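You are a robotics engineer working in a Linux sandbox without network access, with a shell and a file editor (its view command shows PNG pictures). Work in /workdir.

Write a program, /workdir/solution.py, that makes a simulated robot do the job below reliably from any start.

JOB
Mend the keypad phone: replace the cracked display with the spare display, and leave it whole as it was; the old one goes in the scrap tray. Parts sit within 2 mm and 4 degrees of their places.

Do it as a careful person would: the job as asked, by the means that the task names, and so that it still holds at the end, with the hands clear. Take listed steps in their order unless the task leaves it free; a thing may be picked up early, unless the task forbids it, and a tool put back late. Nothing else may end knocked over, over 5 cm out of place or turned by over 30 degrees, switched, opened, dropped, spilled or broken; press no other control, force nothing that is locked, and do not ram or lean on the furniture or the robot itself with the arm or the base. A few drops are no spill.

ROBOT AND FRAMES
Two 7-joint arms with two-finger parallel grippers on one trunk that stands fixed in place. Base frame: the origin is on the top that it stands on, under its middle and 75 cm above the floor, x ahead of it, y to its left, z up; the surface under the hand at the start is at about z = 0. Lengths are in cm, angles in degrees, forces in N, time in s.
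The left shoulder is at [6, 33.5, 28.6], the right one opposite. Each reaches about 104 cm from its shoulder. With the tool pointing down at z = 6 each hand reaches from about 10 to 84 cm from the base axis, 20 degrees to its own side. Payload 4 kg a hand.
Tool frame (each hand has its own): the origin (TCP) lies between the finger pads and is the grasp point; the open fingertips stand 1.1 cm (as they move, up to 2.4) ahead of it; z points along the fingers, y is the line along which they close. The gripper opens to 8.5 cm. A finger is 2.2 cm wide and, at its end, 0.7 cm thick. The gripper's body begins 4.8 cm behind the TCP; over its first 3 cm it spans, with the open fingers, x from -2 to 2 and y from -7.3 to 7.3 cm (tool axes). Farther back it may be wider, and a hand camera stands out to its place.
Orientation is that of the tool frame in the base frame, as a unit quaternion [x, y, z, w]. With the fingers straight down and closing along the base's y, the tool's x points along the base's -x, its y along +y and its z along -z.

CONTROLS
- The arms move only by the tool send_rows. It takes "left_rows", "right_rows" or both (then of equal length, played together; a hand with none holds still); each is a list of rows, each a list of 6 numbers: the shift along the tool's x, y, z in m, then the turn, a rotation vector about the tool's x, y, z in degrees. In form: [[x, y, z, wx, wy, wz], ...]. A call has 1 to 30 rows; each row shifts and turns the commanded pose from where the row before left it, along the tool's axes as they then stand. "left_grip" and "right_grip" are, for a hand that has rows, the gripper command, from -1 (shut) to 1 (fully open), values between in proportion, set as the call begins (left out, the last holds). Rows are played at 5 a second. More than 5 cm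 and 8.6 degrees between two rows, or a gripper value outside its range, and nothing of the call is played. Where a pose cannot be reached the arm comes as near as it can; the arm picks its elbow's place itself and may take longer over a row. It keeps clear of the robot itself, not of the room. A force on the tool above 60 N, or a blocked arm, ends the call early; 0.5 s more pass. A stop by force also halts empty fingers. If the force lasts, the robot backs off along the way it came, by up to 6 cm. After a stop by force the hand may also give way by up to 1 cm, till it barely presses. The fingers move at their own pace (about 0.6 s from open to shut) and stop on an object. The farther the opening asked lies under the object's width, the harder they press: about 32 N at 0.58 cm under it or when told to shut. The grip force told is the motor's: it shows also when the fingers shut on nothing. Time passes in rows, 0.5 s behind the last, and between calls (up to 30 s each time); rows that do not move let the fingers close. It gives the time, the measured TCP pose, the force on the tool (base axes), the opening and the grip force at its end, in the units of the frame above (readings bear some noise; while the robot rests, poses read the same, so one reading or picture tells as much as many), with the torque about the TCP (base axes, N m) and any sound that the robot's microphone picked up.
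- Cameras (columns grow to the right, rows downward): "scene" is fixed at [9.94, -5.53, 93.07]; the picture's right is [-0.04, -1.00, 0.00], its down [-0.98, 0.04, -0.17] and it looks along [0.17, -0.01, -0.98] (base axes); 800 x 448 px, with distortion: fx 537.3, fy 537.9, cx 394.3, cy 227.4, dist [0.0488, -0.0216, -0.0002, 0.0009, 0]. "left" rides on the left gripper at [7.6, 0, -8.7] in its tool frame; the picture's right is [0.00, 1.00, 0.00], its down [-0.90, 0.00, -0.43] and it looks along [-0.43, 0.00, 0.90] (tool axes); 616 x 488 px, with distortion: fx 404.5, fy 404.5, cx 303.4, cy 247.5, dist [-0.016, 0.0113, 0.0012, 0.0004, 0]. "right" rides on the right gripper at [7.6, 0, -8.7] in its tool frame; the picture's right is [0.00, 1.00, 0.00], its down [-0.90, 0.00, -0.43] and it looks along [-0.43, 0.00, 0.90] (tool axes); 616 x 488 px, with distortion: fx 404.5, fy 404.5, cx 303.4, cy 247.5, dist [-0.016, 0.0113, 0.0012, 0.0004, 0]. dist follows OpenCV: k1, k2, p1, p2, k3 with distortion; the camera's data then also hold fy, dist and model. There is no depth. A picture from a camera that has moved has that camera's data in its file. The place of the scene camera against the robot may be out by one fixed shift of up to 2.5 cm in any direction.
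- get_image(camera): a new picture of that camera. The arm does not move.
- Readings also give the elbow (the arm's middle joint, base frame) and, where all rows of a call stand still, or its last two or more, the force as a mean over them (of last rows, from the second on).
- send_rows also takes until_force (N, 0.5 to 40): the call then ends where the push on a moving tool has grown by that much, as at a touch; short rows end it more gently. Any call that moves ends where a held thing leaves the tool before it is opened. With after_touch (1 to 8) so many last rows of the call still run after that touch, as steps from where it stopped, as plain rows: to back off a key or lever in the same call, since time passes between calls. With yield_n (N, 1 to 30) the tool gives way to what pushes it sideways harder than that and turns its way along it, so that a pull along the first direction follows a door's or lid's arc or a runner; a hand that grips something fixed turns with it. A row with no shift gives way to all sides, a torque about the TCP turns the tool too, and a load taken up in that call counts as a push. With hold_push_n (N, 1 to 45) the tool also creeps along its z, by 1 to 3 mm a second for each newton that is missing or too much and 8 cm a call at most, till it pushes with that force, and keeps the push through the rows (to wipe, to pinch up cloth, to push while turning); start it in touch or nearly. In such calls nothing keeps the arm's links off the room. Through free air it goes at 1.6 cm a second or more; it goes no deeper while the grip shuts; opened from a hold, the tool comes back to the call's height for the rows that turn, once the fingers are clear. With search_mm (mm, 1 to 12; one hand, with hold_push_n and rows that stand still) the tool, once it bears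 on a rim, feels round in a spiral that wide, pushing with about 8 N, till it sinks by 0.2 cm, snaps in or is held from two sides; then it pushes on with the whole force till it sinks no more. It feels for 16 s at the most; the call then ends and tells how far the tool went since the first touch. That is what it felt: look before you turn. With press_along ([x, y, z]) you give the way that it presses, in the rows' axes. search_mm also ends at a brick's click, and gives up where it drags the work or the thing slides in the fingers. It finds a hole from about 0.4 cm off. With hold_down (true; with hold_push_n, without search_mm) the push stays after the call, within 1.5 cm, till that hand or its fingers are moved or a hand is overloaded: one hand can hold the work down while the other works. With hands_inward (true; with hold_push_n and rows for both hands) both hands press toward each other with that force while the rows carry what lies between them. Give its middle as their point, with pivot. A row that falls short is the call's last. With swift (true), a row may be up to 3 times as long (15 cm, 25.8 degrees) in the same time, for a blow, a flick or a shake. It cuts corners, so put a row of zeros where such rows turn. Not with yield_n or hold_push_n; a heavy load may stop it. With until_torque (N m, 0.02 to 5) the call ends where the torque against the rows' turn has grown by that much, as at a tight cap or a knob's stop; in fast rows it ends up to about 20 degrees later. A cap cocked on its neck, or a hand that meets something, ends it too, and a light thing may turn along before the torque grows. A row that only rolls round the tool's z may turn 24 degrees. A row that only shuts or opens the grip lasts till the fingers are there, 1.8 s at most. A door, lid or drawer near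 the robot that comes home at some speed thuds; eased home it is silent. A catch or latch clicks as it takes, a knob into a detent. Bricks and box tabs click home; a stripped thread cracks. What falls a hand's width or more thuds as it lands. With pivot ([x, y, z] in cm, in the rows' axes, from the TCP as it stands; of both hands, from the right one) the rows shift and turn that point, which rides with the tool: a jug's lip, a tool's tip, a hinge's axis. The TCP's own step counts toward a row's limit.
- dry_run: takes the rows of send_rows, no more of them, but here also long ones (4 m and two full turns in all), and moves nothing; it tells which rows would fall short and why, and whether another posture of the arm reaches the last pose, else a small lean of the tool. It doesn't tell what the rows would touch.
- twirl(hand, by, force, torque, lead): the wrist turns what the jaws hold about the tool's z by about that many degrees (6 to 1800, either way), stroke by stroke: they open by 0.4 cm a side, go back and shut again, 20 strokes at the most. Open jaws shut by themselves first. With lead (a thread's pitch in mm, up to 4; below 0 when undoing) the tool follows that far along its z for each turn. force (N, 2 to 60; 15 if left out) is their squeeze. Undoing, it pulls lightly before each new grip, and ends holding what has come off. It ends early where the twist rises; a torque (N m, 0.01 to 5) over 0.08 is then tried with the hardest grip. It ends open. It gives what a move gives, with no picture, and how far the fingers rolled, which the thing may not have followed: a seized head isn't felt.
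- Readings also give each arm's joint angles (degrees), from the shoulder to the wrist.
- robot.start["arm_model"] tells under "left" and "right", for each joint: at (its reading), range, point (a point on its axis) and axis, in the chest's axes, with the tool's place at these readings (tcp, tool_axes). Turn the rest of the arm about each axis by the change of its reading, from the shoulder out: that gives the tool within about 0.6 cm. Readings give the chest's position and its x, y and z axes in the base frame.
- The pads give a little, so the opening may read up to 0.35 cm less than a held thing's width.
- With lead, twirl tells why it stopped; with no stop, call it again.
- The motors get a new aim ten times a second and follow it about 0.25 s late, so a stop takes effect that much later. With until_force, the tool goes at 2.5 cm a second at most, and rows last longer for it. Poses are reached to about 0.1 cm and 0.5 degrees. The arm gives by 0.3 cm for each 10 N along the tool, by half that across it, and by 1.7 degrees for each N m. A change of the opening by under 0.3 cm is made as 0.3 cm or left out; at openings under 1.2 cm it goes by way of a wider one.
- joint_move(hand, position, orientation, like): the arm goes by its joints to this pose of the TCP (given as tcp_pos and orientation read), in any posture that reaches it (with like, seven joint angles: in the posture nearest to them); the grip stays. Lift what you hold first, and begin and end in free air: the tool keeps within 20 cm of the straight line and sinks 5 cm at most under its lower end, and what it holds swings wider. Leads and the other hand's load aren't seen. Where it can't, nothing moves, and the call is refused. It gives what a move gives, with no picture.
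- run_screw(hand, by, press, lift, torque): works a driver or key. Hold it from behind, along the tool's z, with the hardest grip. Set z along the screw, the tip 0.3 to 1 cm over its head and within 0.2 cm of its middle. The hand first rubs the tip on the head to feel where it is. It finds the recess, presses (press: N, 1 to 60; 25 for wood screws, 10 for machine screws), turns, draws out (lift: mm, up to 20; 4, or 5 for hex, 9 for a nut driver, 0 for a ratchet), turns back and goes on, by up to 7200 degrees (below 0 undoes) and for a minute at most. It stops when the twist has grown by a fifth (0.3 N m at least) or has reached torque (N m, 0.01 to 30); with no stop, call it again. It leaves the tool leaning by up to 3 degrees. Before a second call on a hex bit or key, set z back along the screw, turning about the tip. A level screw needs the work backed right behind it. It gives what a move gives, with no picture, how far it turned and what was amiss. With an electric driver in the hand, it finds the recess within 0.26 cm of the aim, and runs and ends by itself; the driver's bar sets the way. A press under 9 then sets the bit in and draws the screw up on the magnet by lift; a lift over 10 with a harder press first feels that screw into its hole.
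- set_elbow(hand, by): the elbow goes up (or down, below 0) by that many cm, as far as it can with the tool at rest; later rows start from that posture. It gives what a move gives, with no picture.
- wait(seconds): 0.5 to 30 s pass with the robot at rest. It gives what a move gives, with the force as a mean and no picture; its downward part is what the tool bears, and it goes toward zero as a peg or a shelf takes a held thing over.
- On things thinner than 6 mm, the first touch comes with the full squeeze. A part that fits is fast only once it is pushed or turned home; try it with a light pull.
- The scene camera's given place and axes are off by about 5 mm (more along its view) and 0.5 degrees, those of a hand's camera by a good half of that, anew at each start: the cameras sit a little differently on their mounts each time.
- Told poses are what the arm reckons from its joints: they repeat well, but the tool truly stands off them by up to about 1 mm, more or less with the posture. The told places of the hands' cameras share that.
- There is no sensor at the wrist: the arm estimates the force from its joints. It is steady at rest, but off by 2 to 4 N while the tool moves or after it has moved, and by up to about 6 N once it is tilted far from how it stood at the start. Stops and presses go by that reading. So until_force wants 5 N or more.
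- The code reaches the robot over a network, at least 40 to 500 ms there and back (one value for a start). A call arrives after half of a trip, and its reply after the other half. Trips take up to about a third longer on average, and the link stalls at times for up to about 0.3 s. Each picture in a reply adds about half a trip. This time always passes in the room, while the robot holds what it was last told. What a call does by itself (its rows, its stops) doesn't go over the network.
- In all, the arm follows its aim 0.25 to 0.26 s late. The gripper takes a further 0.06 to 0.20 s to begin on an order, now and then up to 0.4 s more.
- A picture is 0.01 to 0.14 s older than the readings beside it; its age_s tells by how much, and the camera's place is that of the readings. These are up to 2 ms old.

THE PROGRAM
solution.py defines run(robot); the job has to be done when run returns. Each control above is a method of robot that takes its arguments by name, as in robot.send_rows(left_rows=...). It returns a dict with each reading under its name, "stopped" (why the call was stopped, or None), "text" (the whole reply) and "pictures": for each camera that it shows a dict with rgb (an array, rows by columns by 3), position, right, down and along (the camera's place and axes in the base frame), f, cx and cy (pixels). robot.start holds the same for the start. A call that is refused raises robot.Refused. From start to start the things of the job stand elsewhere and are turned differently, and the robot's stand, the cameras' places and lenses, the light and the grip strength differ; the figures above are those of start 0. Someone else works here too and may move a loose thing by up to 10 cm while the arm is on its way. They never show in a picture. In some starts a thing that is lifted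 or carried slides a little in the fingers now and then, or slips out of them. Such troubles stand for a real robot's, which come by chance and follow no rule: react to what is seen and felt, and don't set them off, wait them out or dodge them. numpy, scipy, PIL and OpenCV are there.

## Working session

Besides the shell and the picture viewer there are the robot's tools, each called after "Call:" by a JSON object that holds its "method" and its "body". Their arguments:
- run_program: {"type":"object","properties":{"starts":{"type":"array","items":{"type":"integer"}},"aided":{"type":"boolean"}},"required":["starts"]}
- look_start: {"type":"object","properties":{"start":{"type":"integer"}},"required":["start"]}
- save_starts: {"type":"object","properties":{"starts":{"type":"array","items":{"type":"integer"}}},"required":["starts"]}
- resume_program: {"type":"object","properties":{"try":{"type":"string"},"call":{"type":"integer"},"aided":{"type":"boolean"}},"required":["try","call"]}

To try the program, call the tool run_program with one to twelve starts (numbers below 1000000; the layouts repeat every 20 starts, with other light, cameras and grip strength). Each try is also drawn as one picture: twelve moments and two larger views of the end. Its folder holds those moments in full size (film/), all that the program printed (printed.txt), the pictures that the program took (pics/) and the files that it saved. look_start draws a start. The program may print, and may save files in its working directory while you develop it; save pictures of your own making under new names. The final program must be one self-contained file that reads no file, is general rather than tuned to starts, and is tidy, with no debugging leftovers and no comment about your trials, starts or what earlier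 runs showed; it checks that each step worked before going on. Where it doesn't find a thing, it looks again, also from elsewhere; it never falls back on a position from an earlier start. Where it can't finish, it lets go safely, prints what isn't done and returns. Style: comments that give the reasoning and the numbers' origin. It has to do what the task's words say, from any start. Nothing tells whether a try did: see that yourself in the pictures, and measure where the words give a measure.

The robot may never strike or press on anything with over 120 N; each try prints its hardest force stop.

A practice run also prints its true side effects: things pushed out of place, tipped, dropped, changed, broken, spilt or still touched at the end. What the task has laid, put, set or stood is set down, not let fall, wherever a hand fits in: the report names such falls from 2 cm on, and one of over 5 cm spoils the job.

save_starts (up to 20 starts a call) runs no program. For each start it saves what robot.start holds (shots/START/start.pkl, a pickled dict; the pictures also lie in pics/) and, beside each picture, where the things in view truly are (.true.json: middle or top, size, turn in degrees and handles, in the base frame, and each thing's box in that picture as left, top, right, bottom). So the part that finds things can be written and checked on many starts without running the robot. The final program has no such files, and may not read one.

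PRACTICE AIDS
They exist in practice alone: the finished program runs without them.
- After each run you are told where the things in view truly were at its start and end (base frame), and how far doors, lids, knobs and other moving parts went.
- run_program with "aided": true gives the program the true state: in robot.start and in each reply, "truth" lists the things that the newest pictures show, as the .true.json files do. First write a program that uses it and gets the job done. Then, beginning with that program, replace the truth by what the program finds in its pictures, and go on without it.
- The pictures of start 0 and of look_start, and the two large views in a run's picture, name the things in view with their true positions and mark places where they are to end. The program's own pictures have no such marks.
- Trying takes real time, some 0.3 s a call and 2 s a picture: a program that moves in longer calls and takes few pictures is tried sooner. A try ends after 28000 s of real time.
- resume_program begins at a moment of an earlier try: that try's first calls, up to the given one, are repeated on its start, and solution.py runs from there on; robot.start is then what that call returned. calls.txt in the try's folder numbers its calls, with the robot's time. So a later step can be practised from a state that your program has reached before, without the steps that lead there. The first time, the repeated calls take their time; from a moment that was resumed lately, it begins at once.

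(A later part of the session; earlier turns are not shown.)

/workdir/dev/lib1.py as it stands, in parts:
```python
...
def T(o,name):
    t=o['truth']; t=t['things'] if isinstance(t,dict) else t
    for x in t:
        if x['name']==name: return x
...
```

View /tmp/a.png

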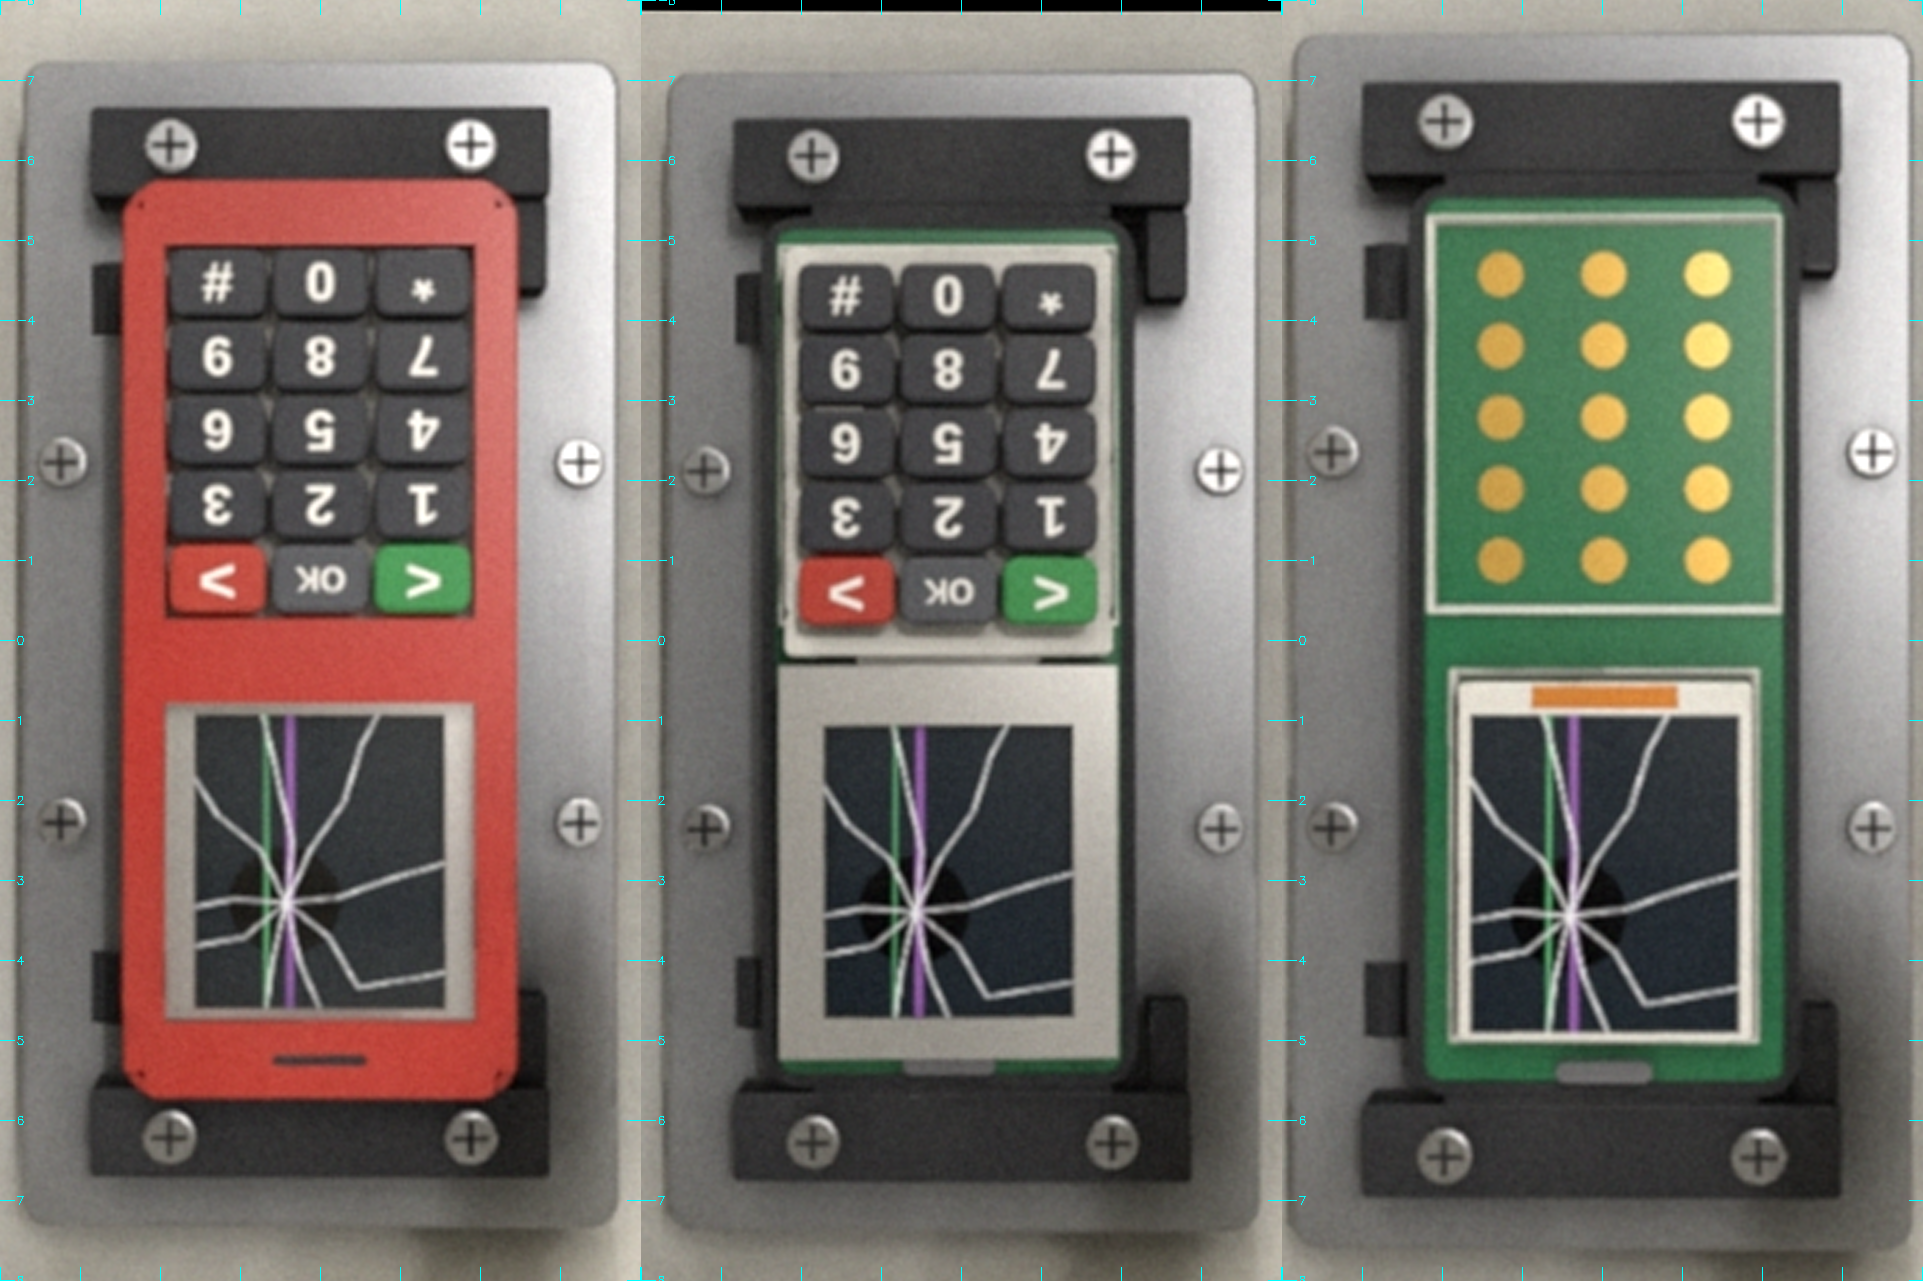

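```bash
cd /workdir; ls; ls dev runs; cat dev/lib1.py; cat dev/geo.py
```

```text
dev
pics
runs
shots
solution.py
start0
dev:
ba.py
e1.py
e10.py
e11.py
e12.py
e2.py
e3.py
e4.py
e5.py
e6.py
e7.py
e8.py
e9.py
geo.py
lib0.py
lib1.py
mont.py
r1.py
sh.py

runs:
002_start0
003_start0
004_start0
005_start0
006_start1
007_start1
008_start2
009_start0
010_start0
010_start1
010_start2
010_start3
011_start1
012_start2
013_start2
import numpy as np, cv2, pickle
from scipy.spatial.transform import Rotation as Rot
def down(yaw=0.0, pitch=0.0):
    R0=np.array([[-1,0,0],[0,1,0],[0,0,-1.]])
    return Rot.from_euler('z',yaw,degrees=True).as_matrix()@Rot.from_euler('y',-pitch,degrees=True).as_matrix()@R0
def g(w): return w/8.5*2-1
def reach(w): return float(np.interp(w,[0,2,3.6,4.2,5,6,7,8.5],[2.44,2.44,2.32,2.25,2.11,1.92,1.66,1.1]))
def snd(o): return [l for l in o['text'].split('\n') if l.startswith('heard')]
def extra(o): return [l for l in o['text'].split('\n') if not l.startswith(('left_','right_','t:','chest','left joints','right joints'))]
class Arm:
    def __init__(s,robot,hand):
        s.r=robot; s.h=hand; s.take(robot.start)
    def take(s,o):
        s.o=o; s.p=np.array(o[s.h+'_tcp_pos'],float); s.R=Rot.from_quat(o[s.h+'_orientation']).as_matrix()
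        s.f=np.array(o[s.h+'_ft_force']); s.w=o[s.h+'_grip_width']; s.ff=o[s.h+'_finger_force']
        return o
    def rows(s,p,R,step=4.0,turn=8.0):
        d=np.asarray(p,float)-s.p; rv=Rot.from_matrix(s.R.T@R).as_rotvec()
        n=max(1,int(np.ceil(np.linalg.norm(d)/step-1e-6)),int(np.ceil(np.degrees(np.linalg.norm(rv))/turn)))
        out=[];Rc=s.R.copy()
        for i in range(n):
            out.append([float(x) for x in list(Rc.T@d/n/100)+list(np.degrees(rv)/n)])
            Rc=Rc@Rot.from_rotvec(rv/n).as_matrix()
        return out
    def go(s,p,R=None,grip=None,step=4.0,still=0,say=False,**kw):
        R=s.R if R is None else R
        rows=s.rows(p,R,step)+[[0]*6]*still
        for i in range(0,len(rows),30):
            a={s.h+'_rows':rows[i:i+30]}
            if grip is not None: a[s.h+'_grip']=float(grip)
            s.take(s.r.send_rows(**a,**kw))
            if s.o['stopped']: break
        far=np.linalg.norm(s.p-p)>0.5 and not kw
        if say or far or (s.o["stopped"] and "as much as was asked" not in s.o["stopped"]): print(s.h,'go',np.round(p,2),'at',s.p,'rot err',np.round(np.degrees(Rot.from_matrix(s.R@R.T).as_rotvec()),1),'f',s.f,'w',s.w,s.ff,'t',s.o['t'],extra(s.o),s.o[s.h+'_joint angles'] if far else '')
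        return s.o
    def by(s,d,**kw): return s.go(s.p+np.array(d,float),**kw)
    def grip(s,w,n=1):
        return s.take(s.r.send_rows(**{s.h+'_rows':[[0]*6]*n,s.h+'_grip':g(w)}))
def T(o,name):
    t=o['truth']; t=t['things'] if isinstance(t,dict) else t
    for x in t:
        if x['name']==name: return x
def ts(o,name):
    x=T(o,name)
    return 'unseen' if x is None else f"{x['centre']} {x['yaw']} tilt {x['tilt']}"
SHOTS=[]
def shot(A,tag):
    o=A.r.get_image(camera=A.h); p=o['pictures'][A.h]
    SHOTS.append(dict(tag=tag,pic=p,tcp=A.p.copy(),R=A.R.copy(),w=A.w,truth=o.get('truth'),hand=A.h))
    return o
def dump(): pickle.dump(SHOTS,open('shots.pkl','wb'))
import numpy as np, cv2, pickle
from scipy.spatial.transform import Rotation as Rot
from scipy.optimize import least_squares
def cam(p,cal=np.zeros(6)):
    R=np.stack([p['right'],p['down'],p['along']],1); u,_,v=np.linalg.svd(R); R=u@v
    return R@Rot.from_rotvec(np.radians(cal[3:])).as_matrix(), np.array(p['position'])+R@cal[:3]
def K(p): return np.array([[p['f'],0,p['cx']],[0,p['fy'],p['cy']],[0,0,1]])
def proj(p,X,cal=np.zeros(6)):
    R,t=cam(p,cal); Y=(np.asarray(X,float).reshape(-1,3)-t)@R
    x,y=Y[:,0]/Y[:,2],Y[:,1]/Y[:,2]; r=x*x+y*y; k1,k2,p1,p2,k3=p['dist']; s=1+r*(k1+r*(k2+r*k3))
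    return np.stack([p['f']*(x*s+2*p1*x*y+p2*(r+2*x*x))+p['cx'],p['fy']*(y*s+p1*(r+2*y*y)+2*p2*x*y)+p['cy']],1)
def back(p,uv,z,cal=np.zeros(6)):
    R,t=cam(p,cal); n=cv2.undistortPoints(np.asarray(uv,float).reshape(-1,1,2),K(p),np.array(p['dist'])).reshape(-1,2)
    d=np.c_[n,np.ones(len(n))]@R.T; return t+d*((z-t[2])/d[:,2])[:,None]
def rect(p,c,z,half,res,cal=np.zeros(6),yaw=0):
    a=np.arange(-half[0],half[0]+1e-6,res); b=np.arange(-half[1],half[1]+1e-6,res)
    A,B=np.meshgrid(a,b,indexing='ij'); cs,sn=np.cos(np.radians(yaw)),np.sin(np.radians(yaw))
    uv=proj(p,np.stack([c[0]+A*cs-B*sn,c[1]+A*sn+B*cs,z+0*A],-1),cal).reshape(*A.shape,2).astype(np.float32)
    return cv2.remap(p['rgb'],uv[...,0],uv[...,1],cv2.INTER_CUBIC)
```

```bash
cd /workdir; cat dev/e12.py; cat dev/sh.py; cat dev/r1.py; cat dev/ba.py
```

```text
D=down()
def run(robot):
    L=Arm(robot,'left'); name='cracked display'
    for up,seq in [(0.03,[3.3]),(0.03,[3.3,3.0]),(0.03,[2.9]),(0.1,[3.3]),(0.1,[3.3,3.0]),(0.1,[2.9]),(0.16,[3.3]),(0.16,[3.3,3.0]),(-.05,[3.3]),(-.05,[2.9])]:
        o=shot(L,'pre'); x,y,_=T(o,name)['centre']
        L.go([x,y,5.5],D,grip=g(4.0)); L.go([x,y,4.9],D)
        L.by([0,0,-1],step=.1,until_force=5); zt=L.p[2]-reach(L.w); f=L.f[2]; w=L.w
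        L.by([0,0,.3]); L.go([x,y,zt+up+reach(3.6)],D); z0=L.p[2]-reach(3.6)
        r=[]
        for s in seq: L.grip(s); r.append((L.w,L.ff,round(L.p[2]-reach(3.6),2),L.f[2]))
        P=L.p.copy(); o=L.by([0,0,1.5],step=.3)
        print('touch',round(zt,2),f,w,'tip',round(z0,2),seq,r,'lifted',L.w,L.ff,ts(o,name),round(L.p[2]-P[2],2))
        if L.ff>3:
            L.by([0,3,0]); o=L.by([0,-3,0]); print('     carried',L.w,L.ff,ts(o,name))
            L.go(P+[0,0,.5],D); L.go(P+[0,0,.3],D); L.by([0,0,-1],step=.1,until_force=5); print('     down',(L.p-P).round(2),L.w)
        L.grip(4.2); o=L.by([0,0,1]); print('     ',ts(o,name))
import sys,pickle,numpy as np
from PIL import Image, ImageDraw
def sheet(ims,cols,sc,out,labels=None):
    ims=[Image.fromarray(np.ascontiguousarray(i)) for i in ims]
    ims=[i.resize((int(i.width*sc),int(i.height*sc)),Image.LANCZOS) for i in ims]
    w=max(i.width for i in ims);h=max(i.height for i in ims)
    W=Image.new('RGB',(w*cols,h*((len(ims)+cols-1)//cols)))
    for k,i in enumerate(ims):
        if labels: ImageDraw.Draw(i).text((3,3),str(labels[k]),fill=(255,255,0))
        W.paste(i,((k%cols)*w,(k//cols)*h))
    W.save(out)
if __name__=='__main__':
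    S=pickle.load(open(sys.argv[1],'rb'))
    if len(sys.argv)==2:
        for i,s in enumerate(S): print(i,s['tag'],s['tcp'],s['w'])
    else:
        idx=eval(sys.argv[4]); crop=eval(sys.argv[5]) if len(sys.argv)>5 else (0,0,9999,9999)
        sheet([S[i]['pic']['rgb'][crop[1]:crop[3],crop[0]:crop[2]] for i in idx],int(sys.argv[2]),float(sys.argv[3]),'/tmp/a.png',[f"{i} {S[i]['tag']}" for i in idx])
import sys; sys.path.insert(0,'dev')
from geo import *
from sh import sheet
S=pickle.load(open('runs/012_start2/shots.pkl','rb'))
cal=np.array([.017,.092,.051,-.034,.561,-.276])
def grid(im,half,res):
    im=im.copy(); h,w=im.shape[:2]
    for a in range(-int(half[0]),int(half[0])+1):
        y=int(round((a+half[0])/res)); cv2.line(im,(0,y),(14,y),(0,255,255)); cv2.line(im,(w-14,y),(w,y),(0,255,255)); cv2.putText(im,str(a),(16,y+4),0,.4,(0,255,255))
    for b in range(-int(half[1]),int(half[1])+1):
        x=int(round((b+half[1])/res)); cv2.line(im,(x,0),(x,14),(0,255,255)); cv2.line(im,(x,h-14),(x,h),(0,255,255))
    return im
if __name__=='__main__':
    half=(8,4.0);res=.0125
    ims=[grid(rect(S[i]['pic'],(28.79,-4.92),z,half,res,cal,.39),half,res) for i,z in eval(sys.argv[1])]
    sheet(ims,3,1,'/tmp/a.png')
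import sys; sys.path.insert(0,'dev')
from geo import *
S=pickle.load(open('runs/012_start2/shots.pkl','rb'))
idx=list(range(64,73))+list(range(78,84))
obs=[]
for i in idx:
    p=S[i]['pic']; im=p['rgb'].astype(float); a=im[...,0]-im[...,1]
    m=((a>-12)&(im[...,0]-im[...,2]>40)).astype(np.uint8)
    n,l,st,c=cv2.connectedComponentsWithStats(m)
    pts=[c[k] for k in range(1,n) if 80<st[k,4]<700 and 0.6<st[k,2]/st[k,3]<1.6 and st[k,4]>0.65*st[k,2]*st[k,3]]
    W=back(p,pts,2.0); ok=(abs(W[:,0]-26.2)<3)&(abs(W[:,1]+5)<2.2); pts=np.array(pts)[ok]; W=W[ok]
    if len(W)!=15: print(i,len(W)); continue
    o=np.argsort(W[:,0]).reshape(5,3); o=np.array([r[np.argsort(W[r,1])] for r in o]).ravel()
    obs.append((p,pts[o])); print(i,W.mean(0).round(2))
def X(q):
    g=np.array([[(i-2)*q[10],(j-1)*q[11],0] for i in range(5) for j in range(3)])
    return g@Rot.from_euler('z',q[9],degrees=True).as_matrix().T+q[6:9]
def res(q): return np.concatenate([(proj(p,X(q),q[:6])-u).ravel() for p,u in obs])
r=least_squares(res,np.r_[np.zeros(6),26.2,-5,2,0,1,1.2]); print(r.x.round(3),np.std(r.fun))
for k,(p,u) in enumerate(obs): e=proj(p,X(r.x),r.x[:6])-u; print(e.mean(0).round(2),e.std(0).round(2))
```

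```bash
cd /workdir; python3 dev/sh.py runs/012_start2/shots.pkl; python3 dev/sh.py runs/012_start2/shots.pkl 3 1 '[0,1,10,13,20,32]'; cp /tmp/a.png /tmp/a1.png; python3 dev/sh.py runs/012_start2/shots.pkl 3 1 '[39,51,58,64,73,84]'; cp /tmp/a.png /tmp/a2.png
```

```text
0 survey [27.95 -0.11 21.94] 8.51
1 whole [30.23 -4.92  6.04] 8.51
2 whole [30.38 -4.92  9.16] 8.51
3 whole [32.4  -5.06  5.65] 8.51
4 whole [30.07 -5.94  6.03] 8.51
5 whole [30.01 -4.03  6.12] 8.51
6 whole [30.31 -5.05  6.11] 8.51
7 pre [28.75 -5.02  7.62] 8.51
8 phone cover_above [28.78 -4.94  6.02] 6.03
9 phone cover_around [28.8  -5.02  4.08] 6.03
10 phone cover_gripped [28.8  -5.03  4.08] 5.0
11 phone cover_lifted [28.78 -4.97  5.11] 5.0
12 phone cover_hover [28.78 -4.97  4.68] 5.0
13 held_phone cover [38.3  20.62  5.68] 5.0
14 cover_mat [39.79 20.71  5.38] 8.51
15 cover_mat [39.78 20.72  8.46] 8.51
16 cover_mat [41.86 20.77  4.87] 8.51
17 cover_mat [39.52 19.84  5.31] 8.51
18 cover_mat [39.47 21.61  5.42] 8.51
19 cover_mat [39.73 20.82  5.46] 8.51
20 open1 [30.41 -4.97  6.1 ] 8.51
21 open1 [30.24 -4.98  9.18] 8.51
22 open1 [32.42 -5.06  5.6 ] 8.51
23 open1 [30.01 -5.87  6.09] 8.51
24 open1 [30.04 -4.1   6.09] 8.51
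25 open1 [30.19 -4.95  6.1 ] 8.51
26 pre [28.96 -5.07  7.56] 8.51
27 keypad_above [26.22 -5.17  6.71] 4.74
28 keypad_around [26.37 -5.15  4.72] 4.74
29 keypad_gripped [26.37 -5.16  4.75] 3.63
30 keypad_lifted [26.31 -5.18  5.63] 3.63
31 keypad_hover [26.34 -5.03  5.27] 3.63
32 held_keypad [30.01 17.1   6.31] 3.63
33 keypad_mat [31.47 17.07  4.41] 8.51
34 keypad_mat [31.55 17.02  7.53] 8.51
35 keypad_mat [33.64 17.11  4.06] 8.51
36 keypad_mat [31.4  16.11  4.55] 8.51
37 keypad_mat [31.22 18.01  4.43] 8.51
38 keypad_mat [31.5  17.04  4.42] 8.51
39 open2 [30.35 -4.92  6.11] 8.51
40 open2 [30.33 -5.05  9.14] 8.51
41 open2 [32.43 -4.96  5.58] 8.51
42 open2 [29.91 -5.96  6.1 ] 8.51
43 open2 [30.07 -4.08  6.07] 8.51
44 open2 [30.34 -5.01  6.15] 8.51
45 pre [28.74 -5.01  7.52] 8.51
46 display bezel_above [31.69 -4.97  6.32] 5.33
47 display bezel_around [31.57 -4.98  4.31] 5.33
48 display bezel_gripped [31.62 -5.03  4.37] 4.29
49 display bezel_lifted [31.65 -4.96  5.32] 4.29
50 display bezel_hover [31.58 -4.99  4.99] 4.29
51 held_display bezel [41.83 13.    5.93] 4.29
52 bezel_mat [43.29 13.03  4.94] 8.51
53 bezel_mat [43.27 12.93  8.03] 8.47
54 bezel_mat [45.37 13.09  4.5 ] 8.51
55 bezel_mat [43.01 12.06  4.98] 8.51
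56 bezel_mat [42.99 13.95  4.89] 8.47
57 bezel_mat [43.17 12.97  5.09] 8.51
58 spare_mat [34.58  9.    4.98] 8.47
59 spare_mat [34.6   9.12  8.08] 8.51
60 spare_mat [36.75  9.06  4.47] 8.51
61 spare_mat [34.3   8.26  4.93] 8.47
62 spare_mat [34.37  9.99  5.05] 8.51
63 spare_mat [34.54  9.18  4.98] 8.47
64 open3 [30.35 -4.96  6.13] 8.47
65 open3 [30.29 -5.03  9.16] 8.51
66 open3 [32.42 -4.96  5.57] 8.47
67 open3 [30.06 -5.93  6.05] 8.47
68 open3 [30.   -4.07  6.19] 8.51
69 open3 [30.23 -5.09  6.07] 8.47
70 pre [28.84 -4.93  7.58] 8.47
71 cracked display_above [31.44 -4.92  6.48] 4.59
72 cracked display_around [31.47 -4.92  4.52] 4.59
73 cracked display_gripped [31.52 -5.02  4.69] 3.0
74 cracked display_lifted [31.5  -4.91  5.44] 3.0
75 cracked display_hover [31.6  -5.02  5.32] 3.0
76 held_cracked display [ 23.08 -17.02   6.24] 2.96
77 tray [ 23.13 -16.96  12.02] 8.51
78 open4 [30.3  -5.06  6.01] 8.51
79 open4 [30.25 -5.02  9.17] 8.51
80 open4 [32.51 -5.01  5.7 ] 8.51
81 open4 [29.92 -5.86  5.93] 8.51
82 open4 [30.06 -4.09  6.19] 8.51
83 open4 [30.26 -5.1   6.07] 8.51
84 survey2 [2.814e+01 2.000e-02 2.201e+01] 8.51
```

View /tmp/a1.png

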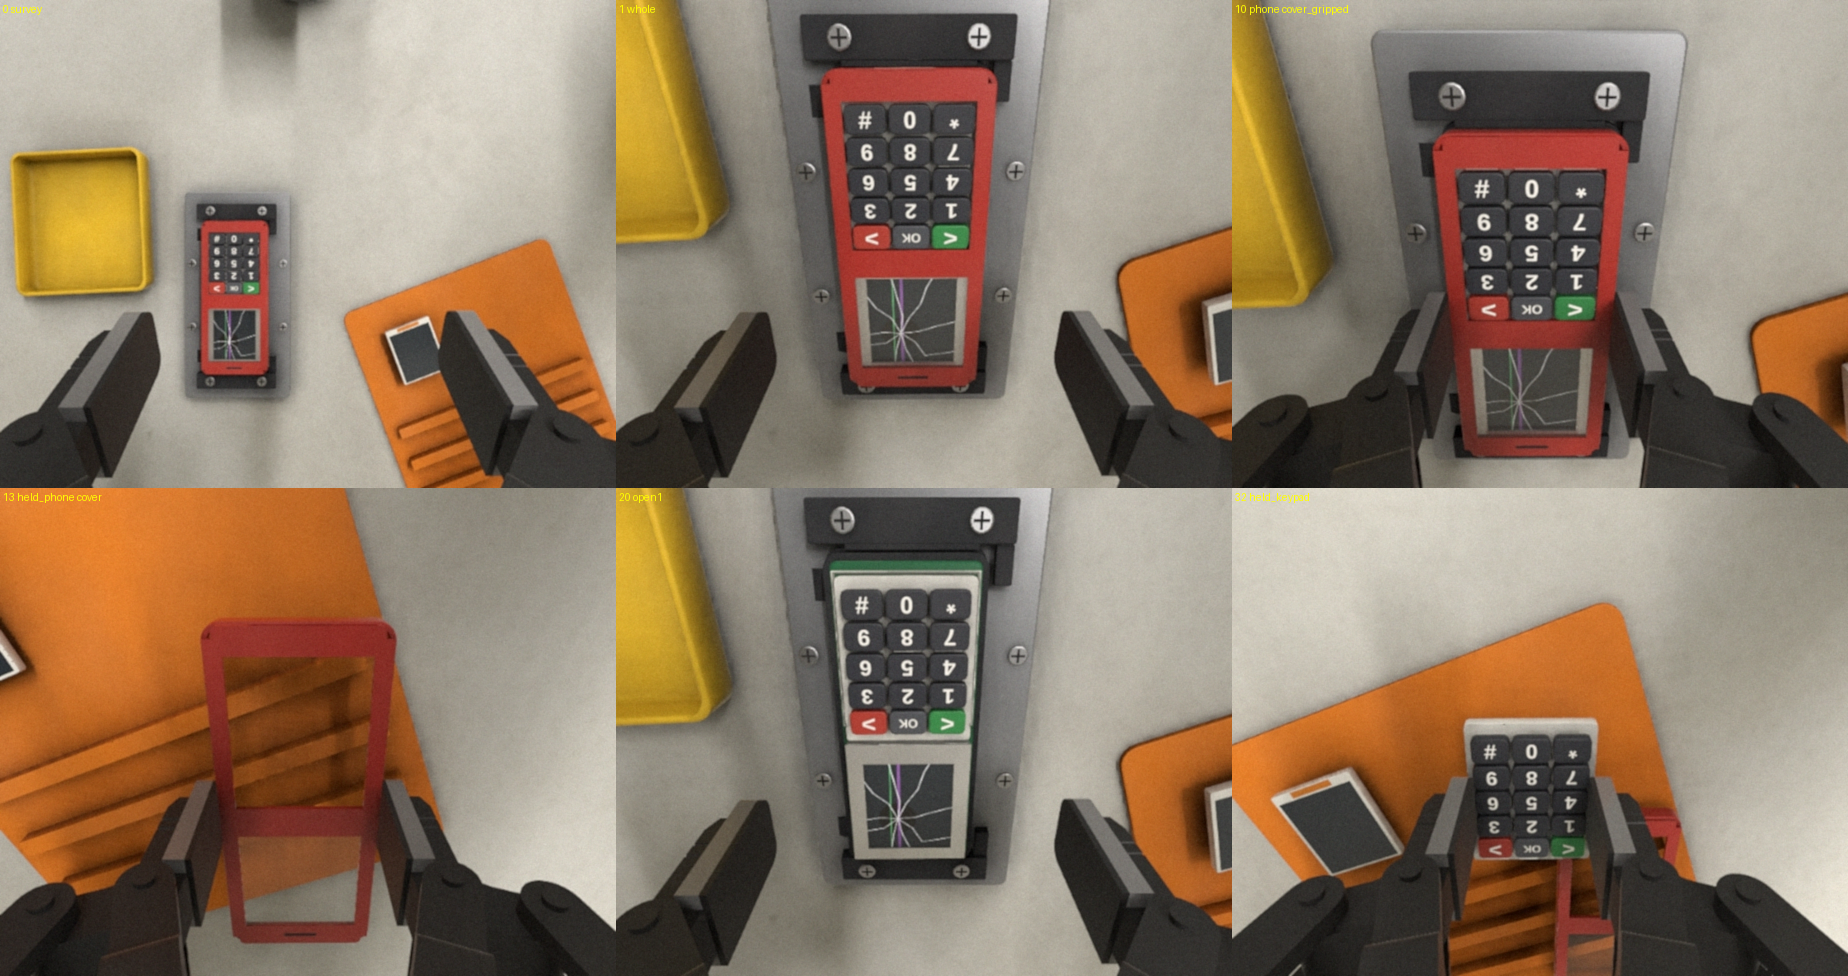

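View /tmp/a2.png

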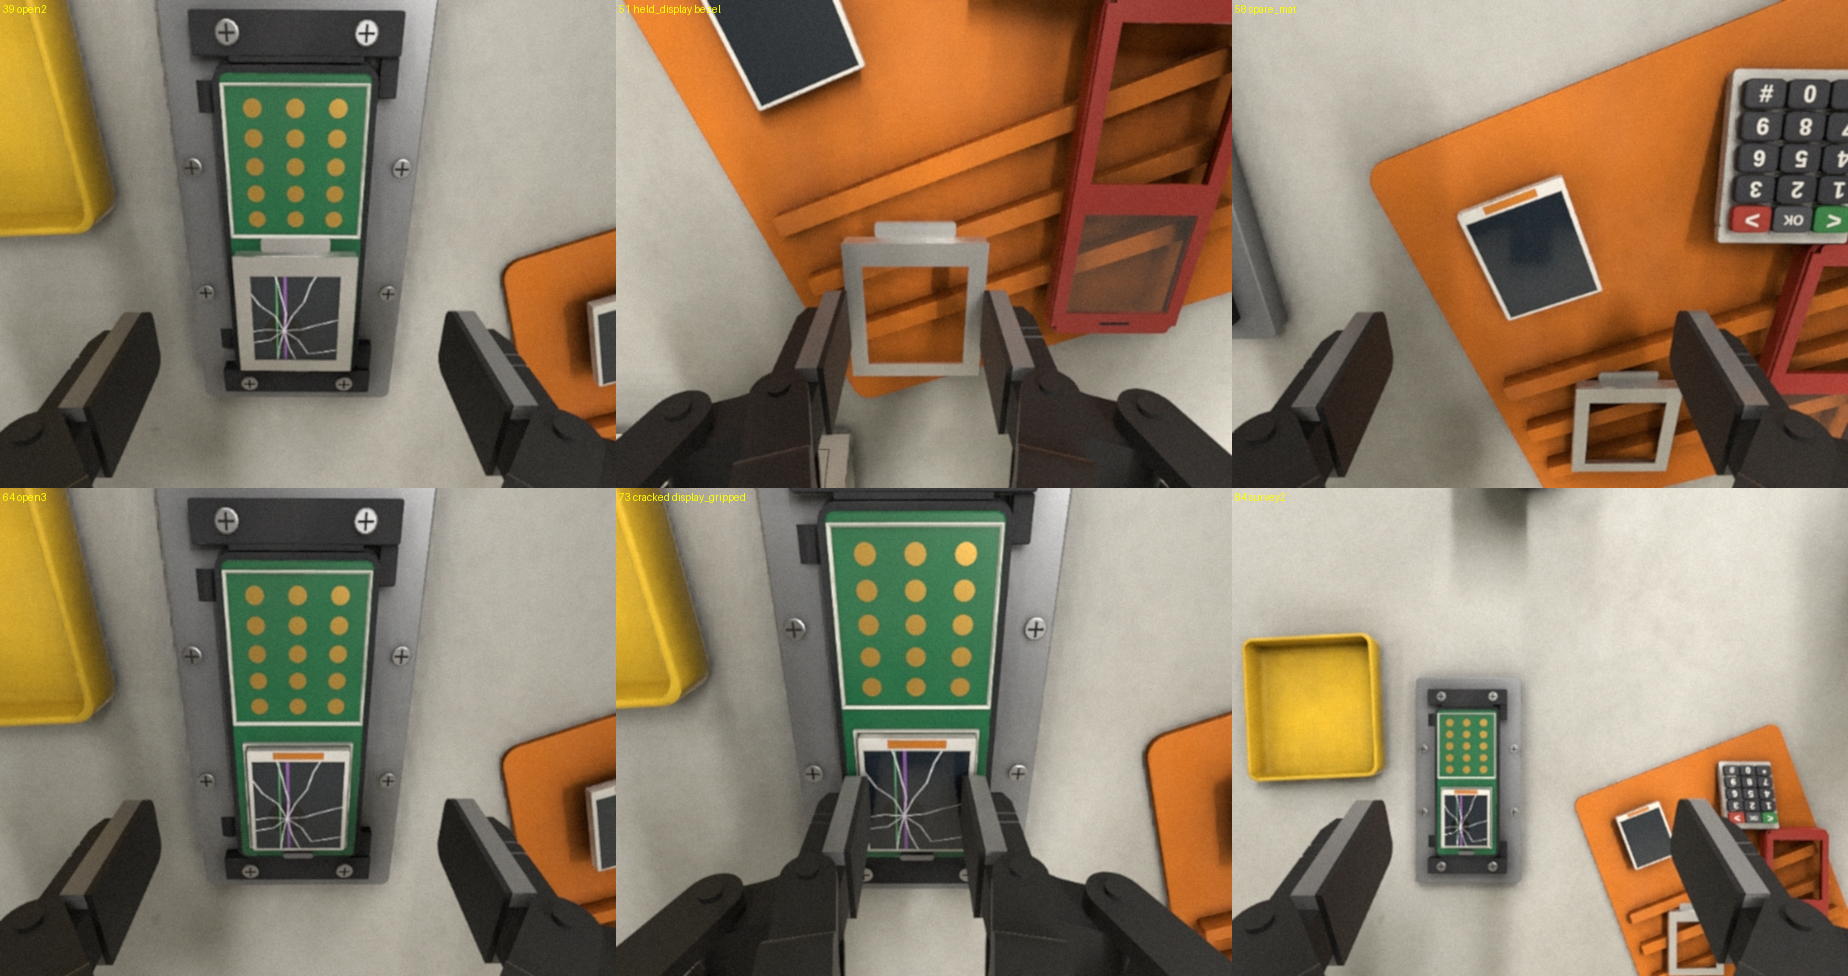

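```bash
cd /workdir; python3 dev/sh.py runs/012_start2/shots.pkl 3 2.2 '[12,31,50]' '(160,60,440,488)'; cp /tmp/a.png /tmp/a1.png; python3 dev/sh.py runs/012_start2/shots.pkl 2 3.2 '[0,58]' '(0,270,300,488)'; cp /tmp/a.png /tmp/a2.png; python3 - <<'E'
import pickle,numpy as np
s=pickle.load(open('shots/0/start.pkl','rb'))
for h in ('left','right'):
    print([j['range'] for j in s['arm_model'][h]['joints']] if 'joints' in s['arm_model'][h] else s['arm_model'][h].keys())
from scipy.spatial.transform import Rotation as Rot
for n in range(20):
    s=pickle.load(open(f'shots/{n}/start.pkl','rb'))
    out=[]
    for h in ('left','right'):
        p=s['pictures'][h]; R=Rot.from_quat(s[h+'_orientation']).as_matrix()
        im=p['rgb'].reshape(-1,3).astype(float); sat=(im.max(1)-im.min(1))/(im.max(1)+1); m=(sat<.25)&(im.mean(1)>90)
        out+= [np.array(s[h+'_tcp_pos']).round(0),(R.T@(np.array(p['position'])-s[h+'_tcp_pos'])).round(2),np.median(im[m],0)]
    im=s['pictures']['scene']['rgb'].reshape(-1,3).astype(float); sat=(im.max(1)-im.min(1))/(im.max(1)+1); m=(sat<.25)&(im.mean(1)>90)
    print(n,*out,np.median(im[m],0))
E
```

```text
dict_keys(['at', 'range', 'point', 'axis', 'slides', 'tcp', 'tool_axes'])
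dict_keys(['at', 'range', 'point', 'axis', 'slides', 'tcp', 'tool_axes'])
0 [45. 11. 30.] [ 7.66  0.09 -8.63] [160. 154. 144.] [ 44. -32.  26.] [ 7.66  0.1  -8.79] [165. 160. 151.] [150. 153. 150.]
1 [36.  9. 35.] [ 7.7   0.05 -8.61] [204. 205. 204.] [ 45. -31.  33.] [ 7.72  0.03 -8.75] [130. 130. 128.] [156. 156. 156.]
2 [45.  8. 33.] [ 7.68  0.11 -8.66] [187. 181. 167.] [ 53. -39.  27.] [ 7.67  0.08 -8.76] [150. 151. 142.] [170. 166. 149.]
3 [54.  8. 34.] [ 7.52  0.03 -8.6 ] [183. 179. 172.] [ 51. -36.  31.] [ 7.56  0.05 -8.77] [160. 148. 130.] [150. 145. 134.]
4 [45. 10. 31.] [ 7.72  0.06 -8.64] [192. 181. 165.] [ 45. -31.  31.] [ 7.7   0.03 -8.76] [182. 170. 150.] [188. 171. 152.]
5 [45.  7. 35.] [ 7.74  0.05 -8.65] [181. 181. 181.] [ 43. -33.  29.] [ 7.72  0.   -8.79] [150. 150. 149.] [155. 159. 164.]
6 [36. 10. 34.] [ 7.64 -0.08 -8.62] [157. 157. 145.] [ 47. -27.  29.] [ 7.6  -0.07 -8.79] [177. 166. 144.] [166. 155. 137.]
7 [44. 13. 25.] [ 7.57 -0.08 -8.65] [179. 174. 156.] [ 49. -30.  32.] [ 7.56 -0.06 -8.77] [151. 147. 133.] [150. 140. 126.]
8 [45.  9. 30.] [ 7.58  0.01 -8.64] [178. 174. 166.] [ 52. -35.  25.] [ 7.58  0.01 -8.75] [154. 152. 143.] [162. 159. 152.]
9 [54.  8. 35.] [ 7.59 -0.02 -8.6 ] [164. 154. 140.] [ 44. -31.  29.] [ 7.56  0.01 -8.72] [132. 157. 164.] [158. 145. 131.]
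10 [44. 13. 28.] [ 7.68 -0.12 -8.65] [172. 171. 161.] [ 48. -25.  29.] [ 7.68 -0.06 -8.79] [166. 160. 159.] [156. 152. 138.]
11 [54.  2. 33.] [ 7.67  0.1  -8.62] [150. 147. 136.] [ 40. -45.  29.] [ 7.7   0.09 -8.78] [150. 149. 134.] [153. 151. 143.]
12 [45. 10. 26.] [ 7.69 -0.08 -8.65] [192. 180. 160.] [ 46. -30.  35.] [ 7.62 -0.08 -8.77] [144. 144. 131.] [162. 163. 150.]
13 [54.  7. 29.] [ 7.67 -0.07 -8.61] [176. 177. 168.] [ 45. -31.  28.] [ 7.68 -0.07 -8.82] [165. 166. 156.] [163. 164. 155.]
14 [45. 11. 32.] [ 7.54 -0.04 -8.63] [202. 201. 192.] [ 45. -31.  31.] [ 7.57 -0.02 -8.75] [160. 158. 151.] [172. 169. 159.]
15 [45. 10. 27.] [ 7.53  0.07 -8.65] [153. 152. 135.] [ 37. -27.  34.] [ 7.61  0.08 -8.78] [166. 158. 141.] [151. 151. 139.]
16 [37.  7. 34.] [ 7.68 -0.08 -8.66] [203. 211. 210.] [ 46. -29.  29.] [ 7.67 -0.04 -8.76] [162. 160. 153.] [153. 160. 158.]
17 [54.  9. 31.] [ 7.68  0.1  -8.63] [179. 181. 170.] [ 47. -28.  29.] [ 7.7   0.06 -8.78] [162. 164. 159.] [187. 181. 160.]
18 [54.  9. 29.] [ 7.88 -0.06 -8.6 ] [191. 189. 184.] [ 36. -28.  34.] [ 7.7  -0.07 -8.79] [174. 174. 169.] [194. 186. 171.]
19 [54.  7. 30.] [ 7.58 -0.05 -8.63] [197. 190. 176.] [ 49. -49.  35.] [ 7.54 -0.02 -8.79] [155. 154. 141.] [178. 170. 159.]
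```

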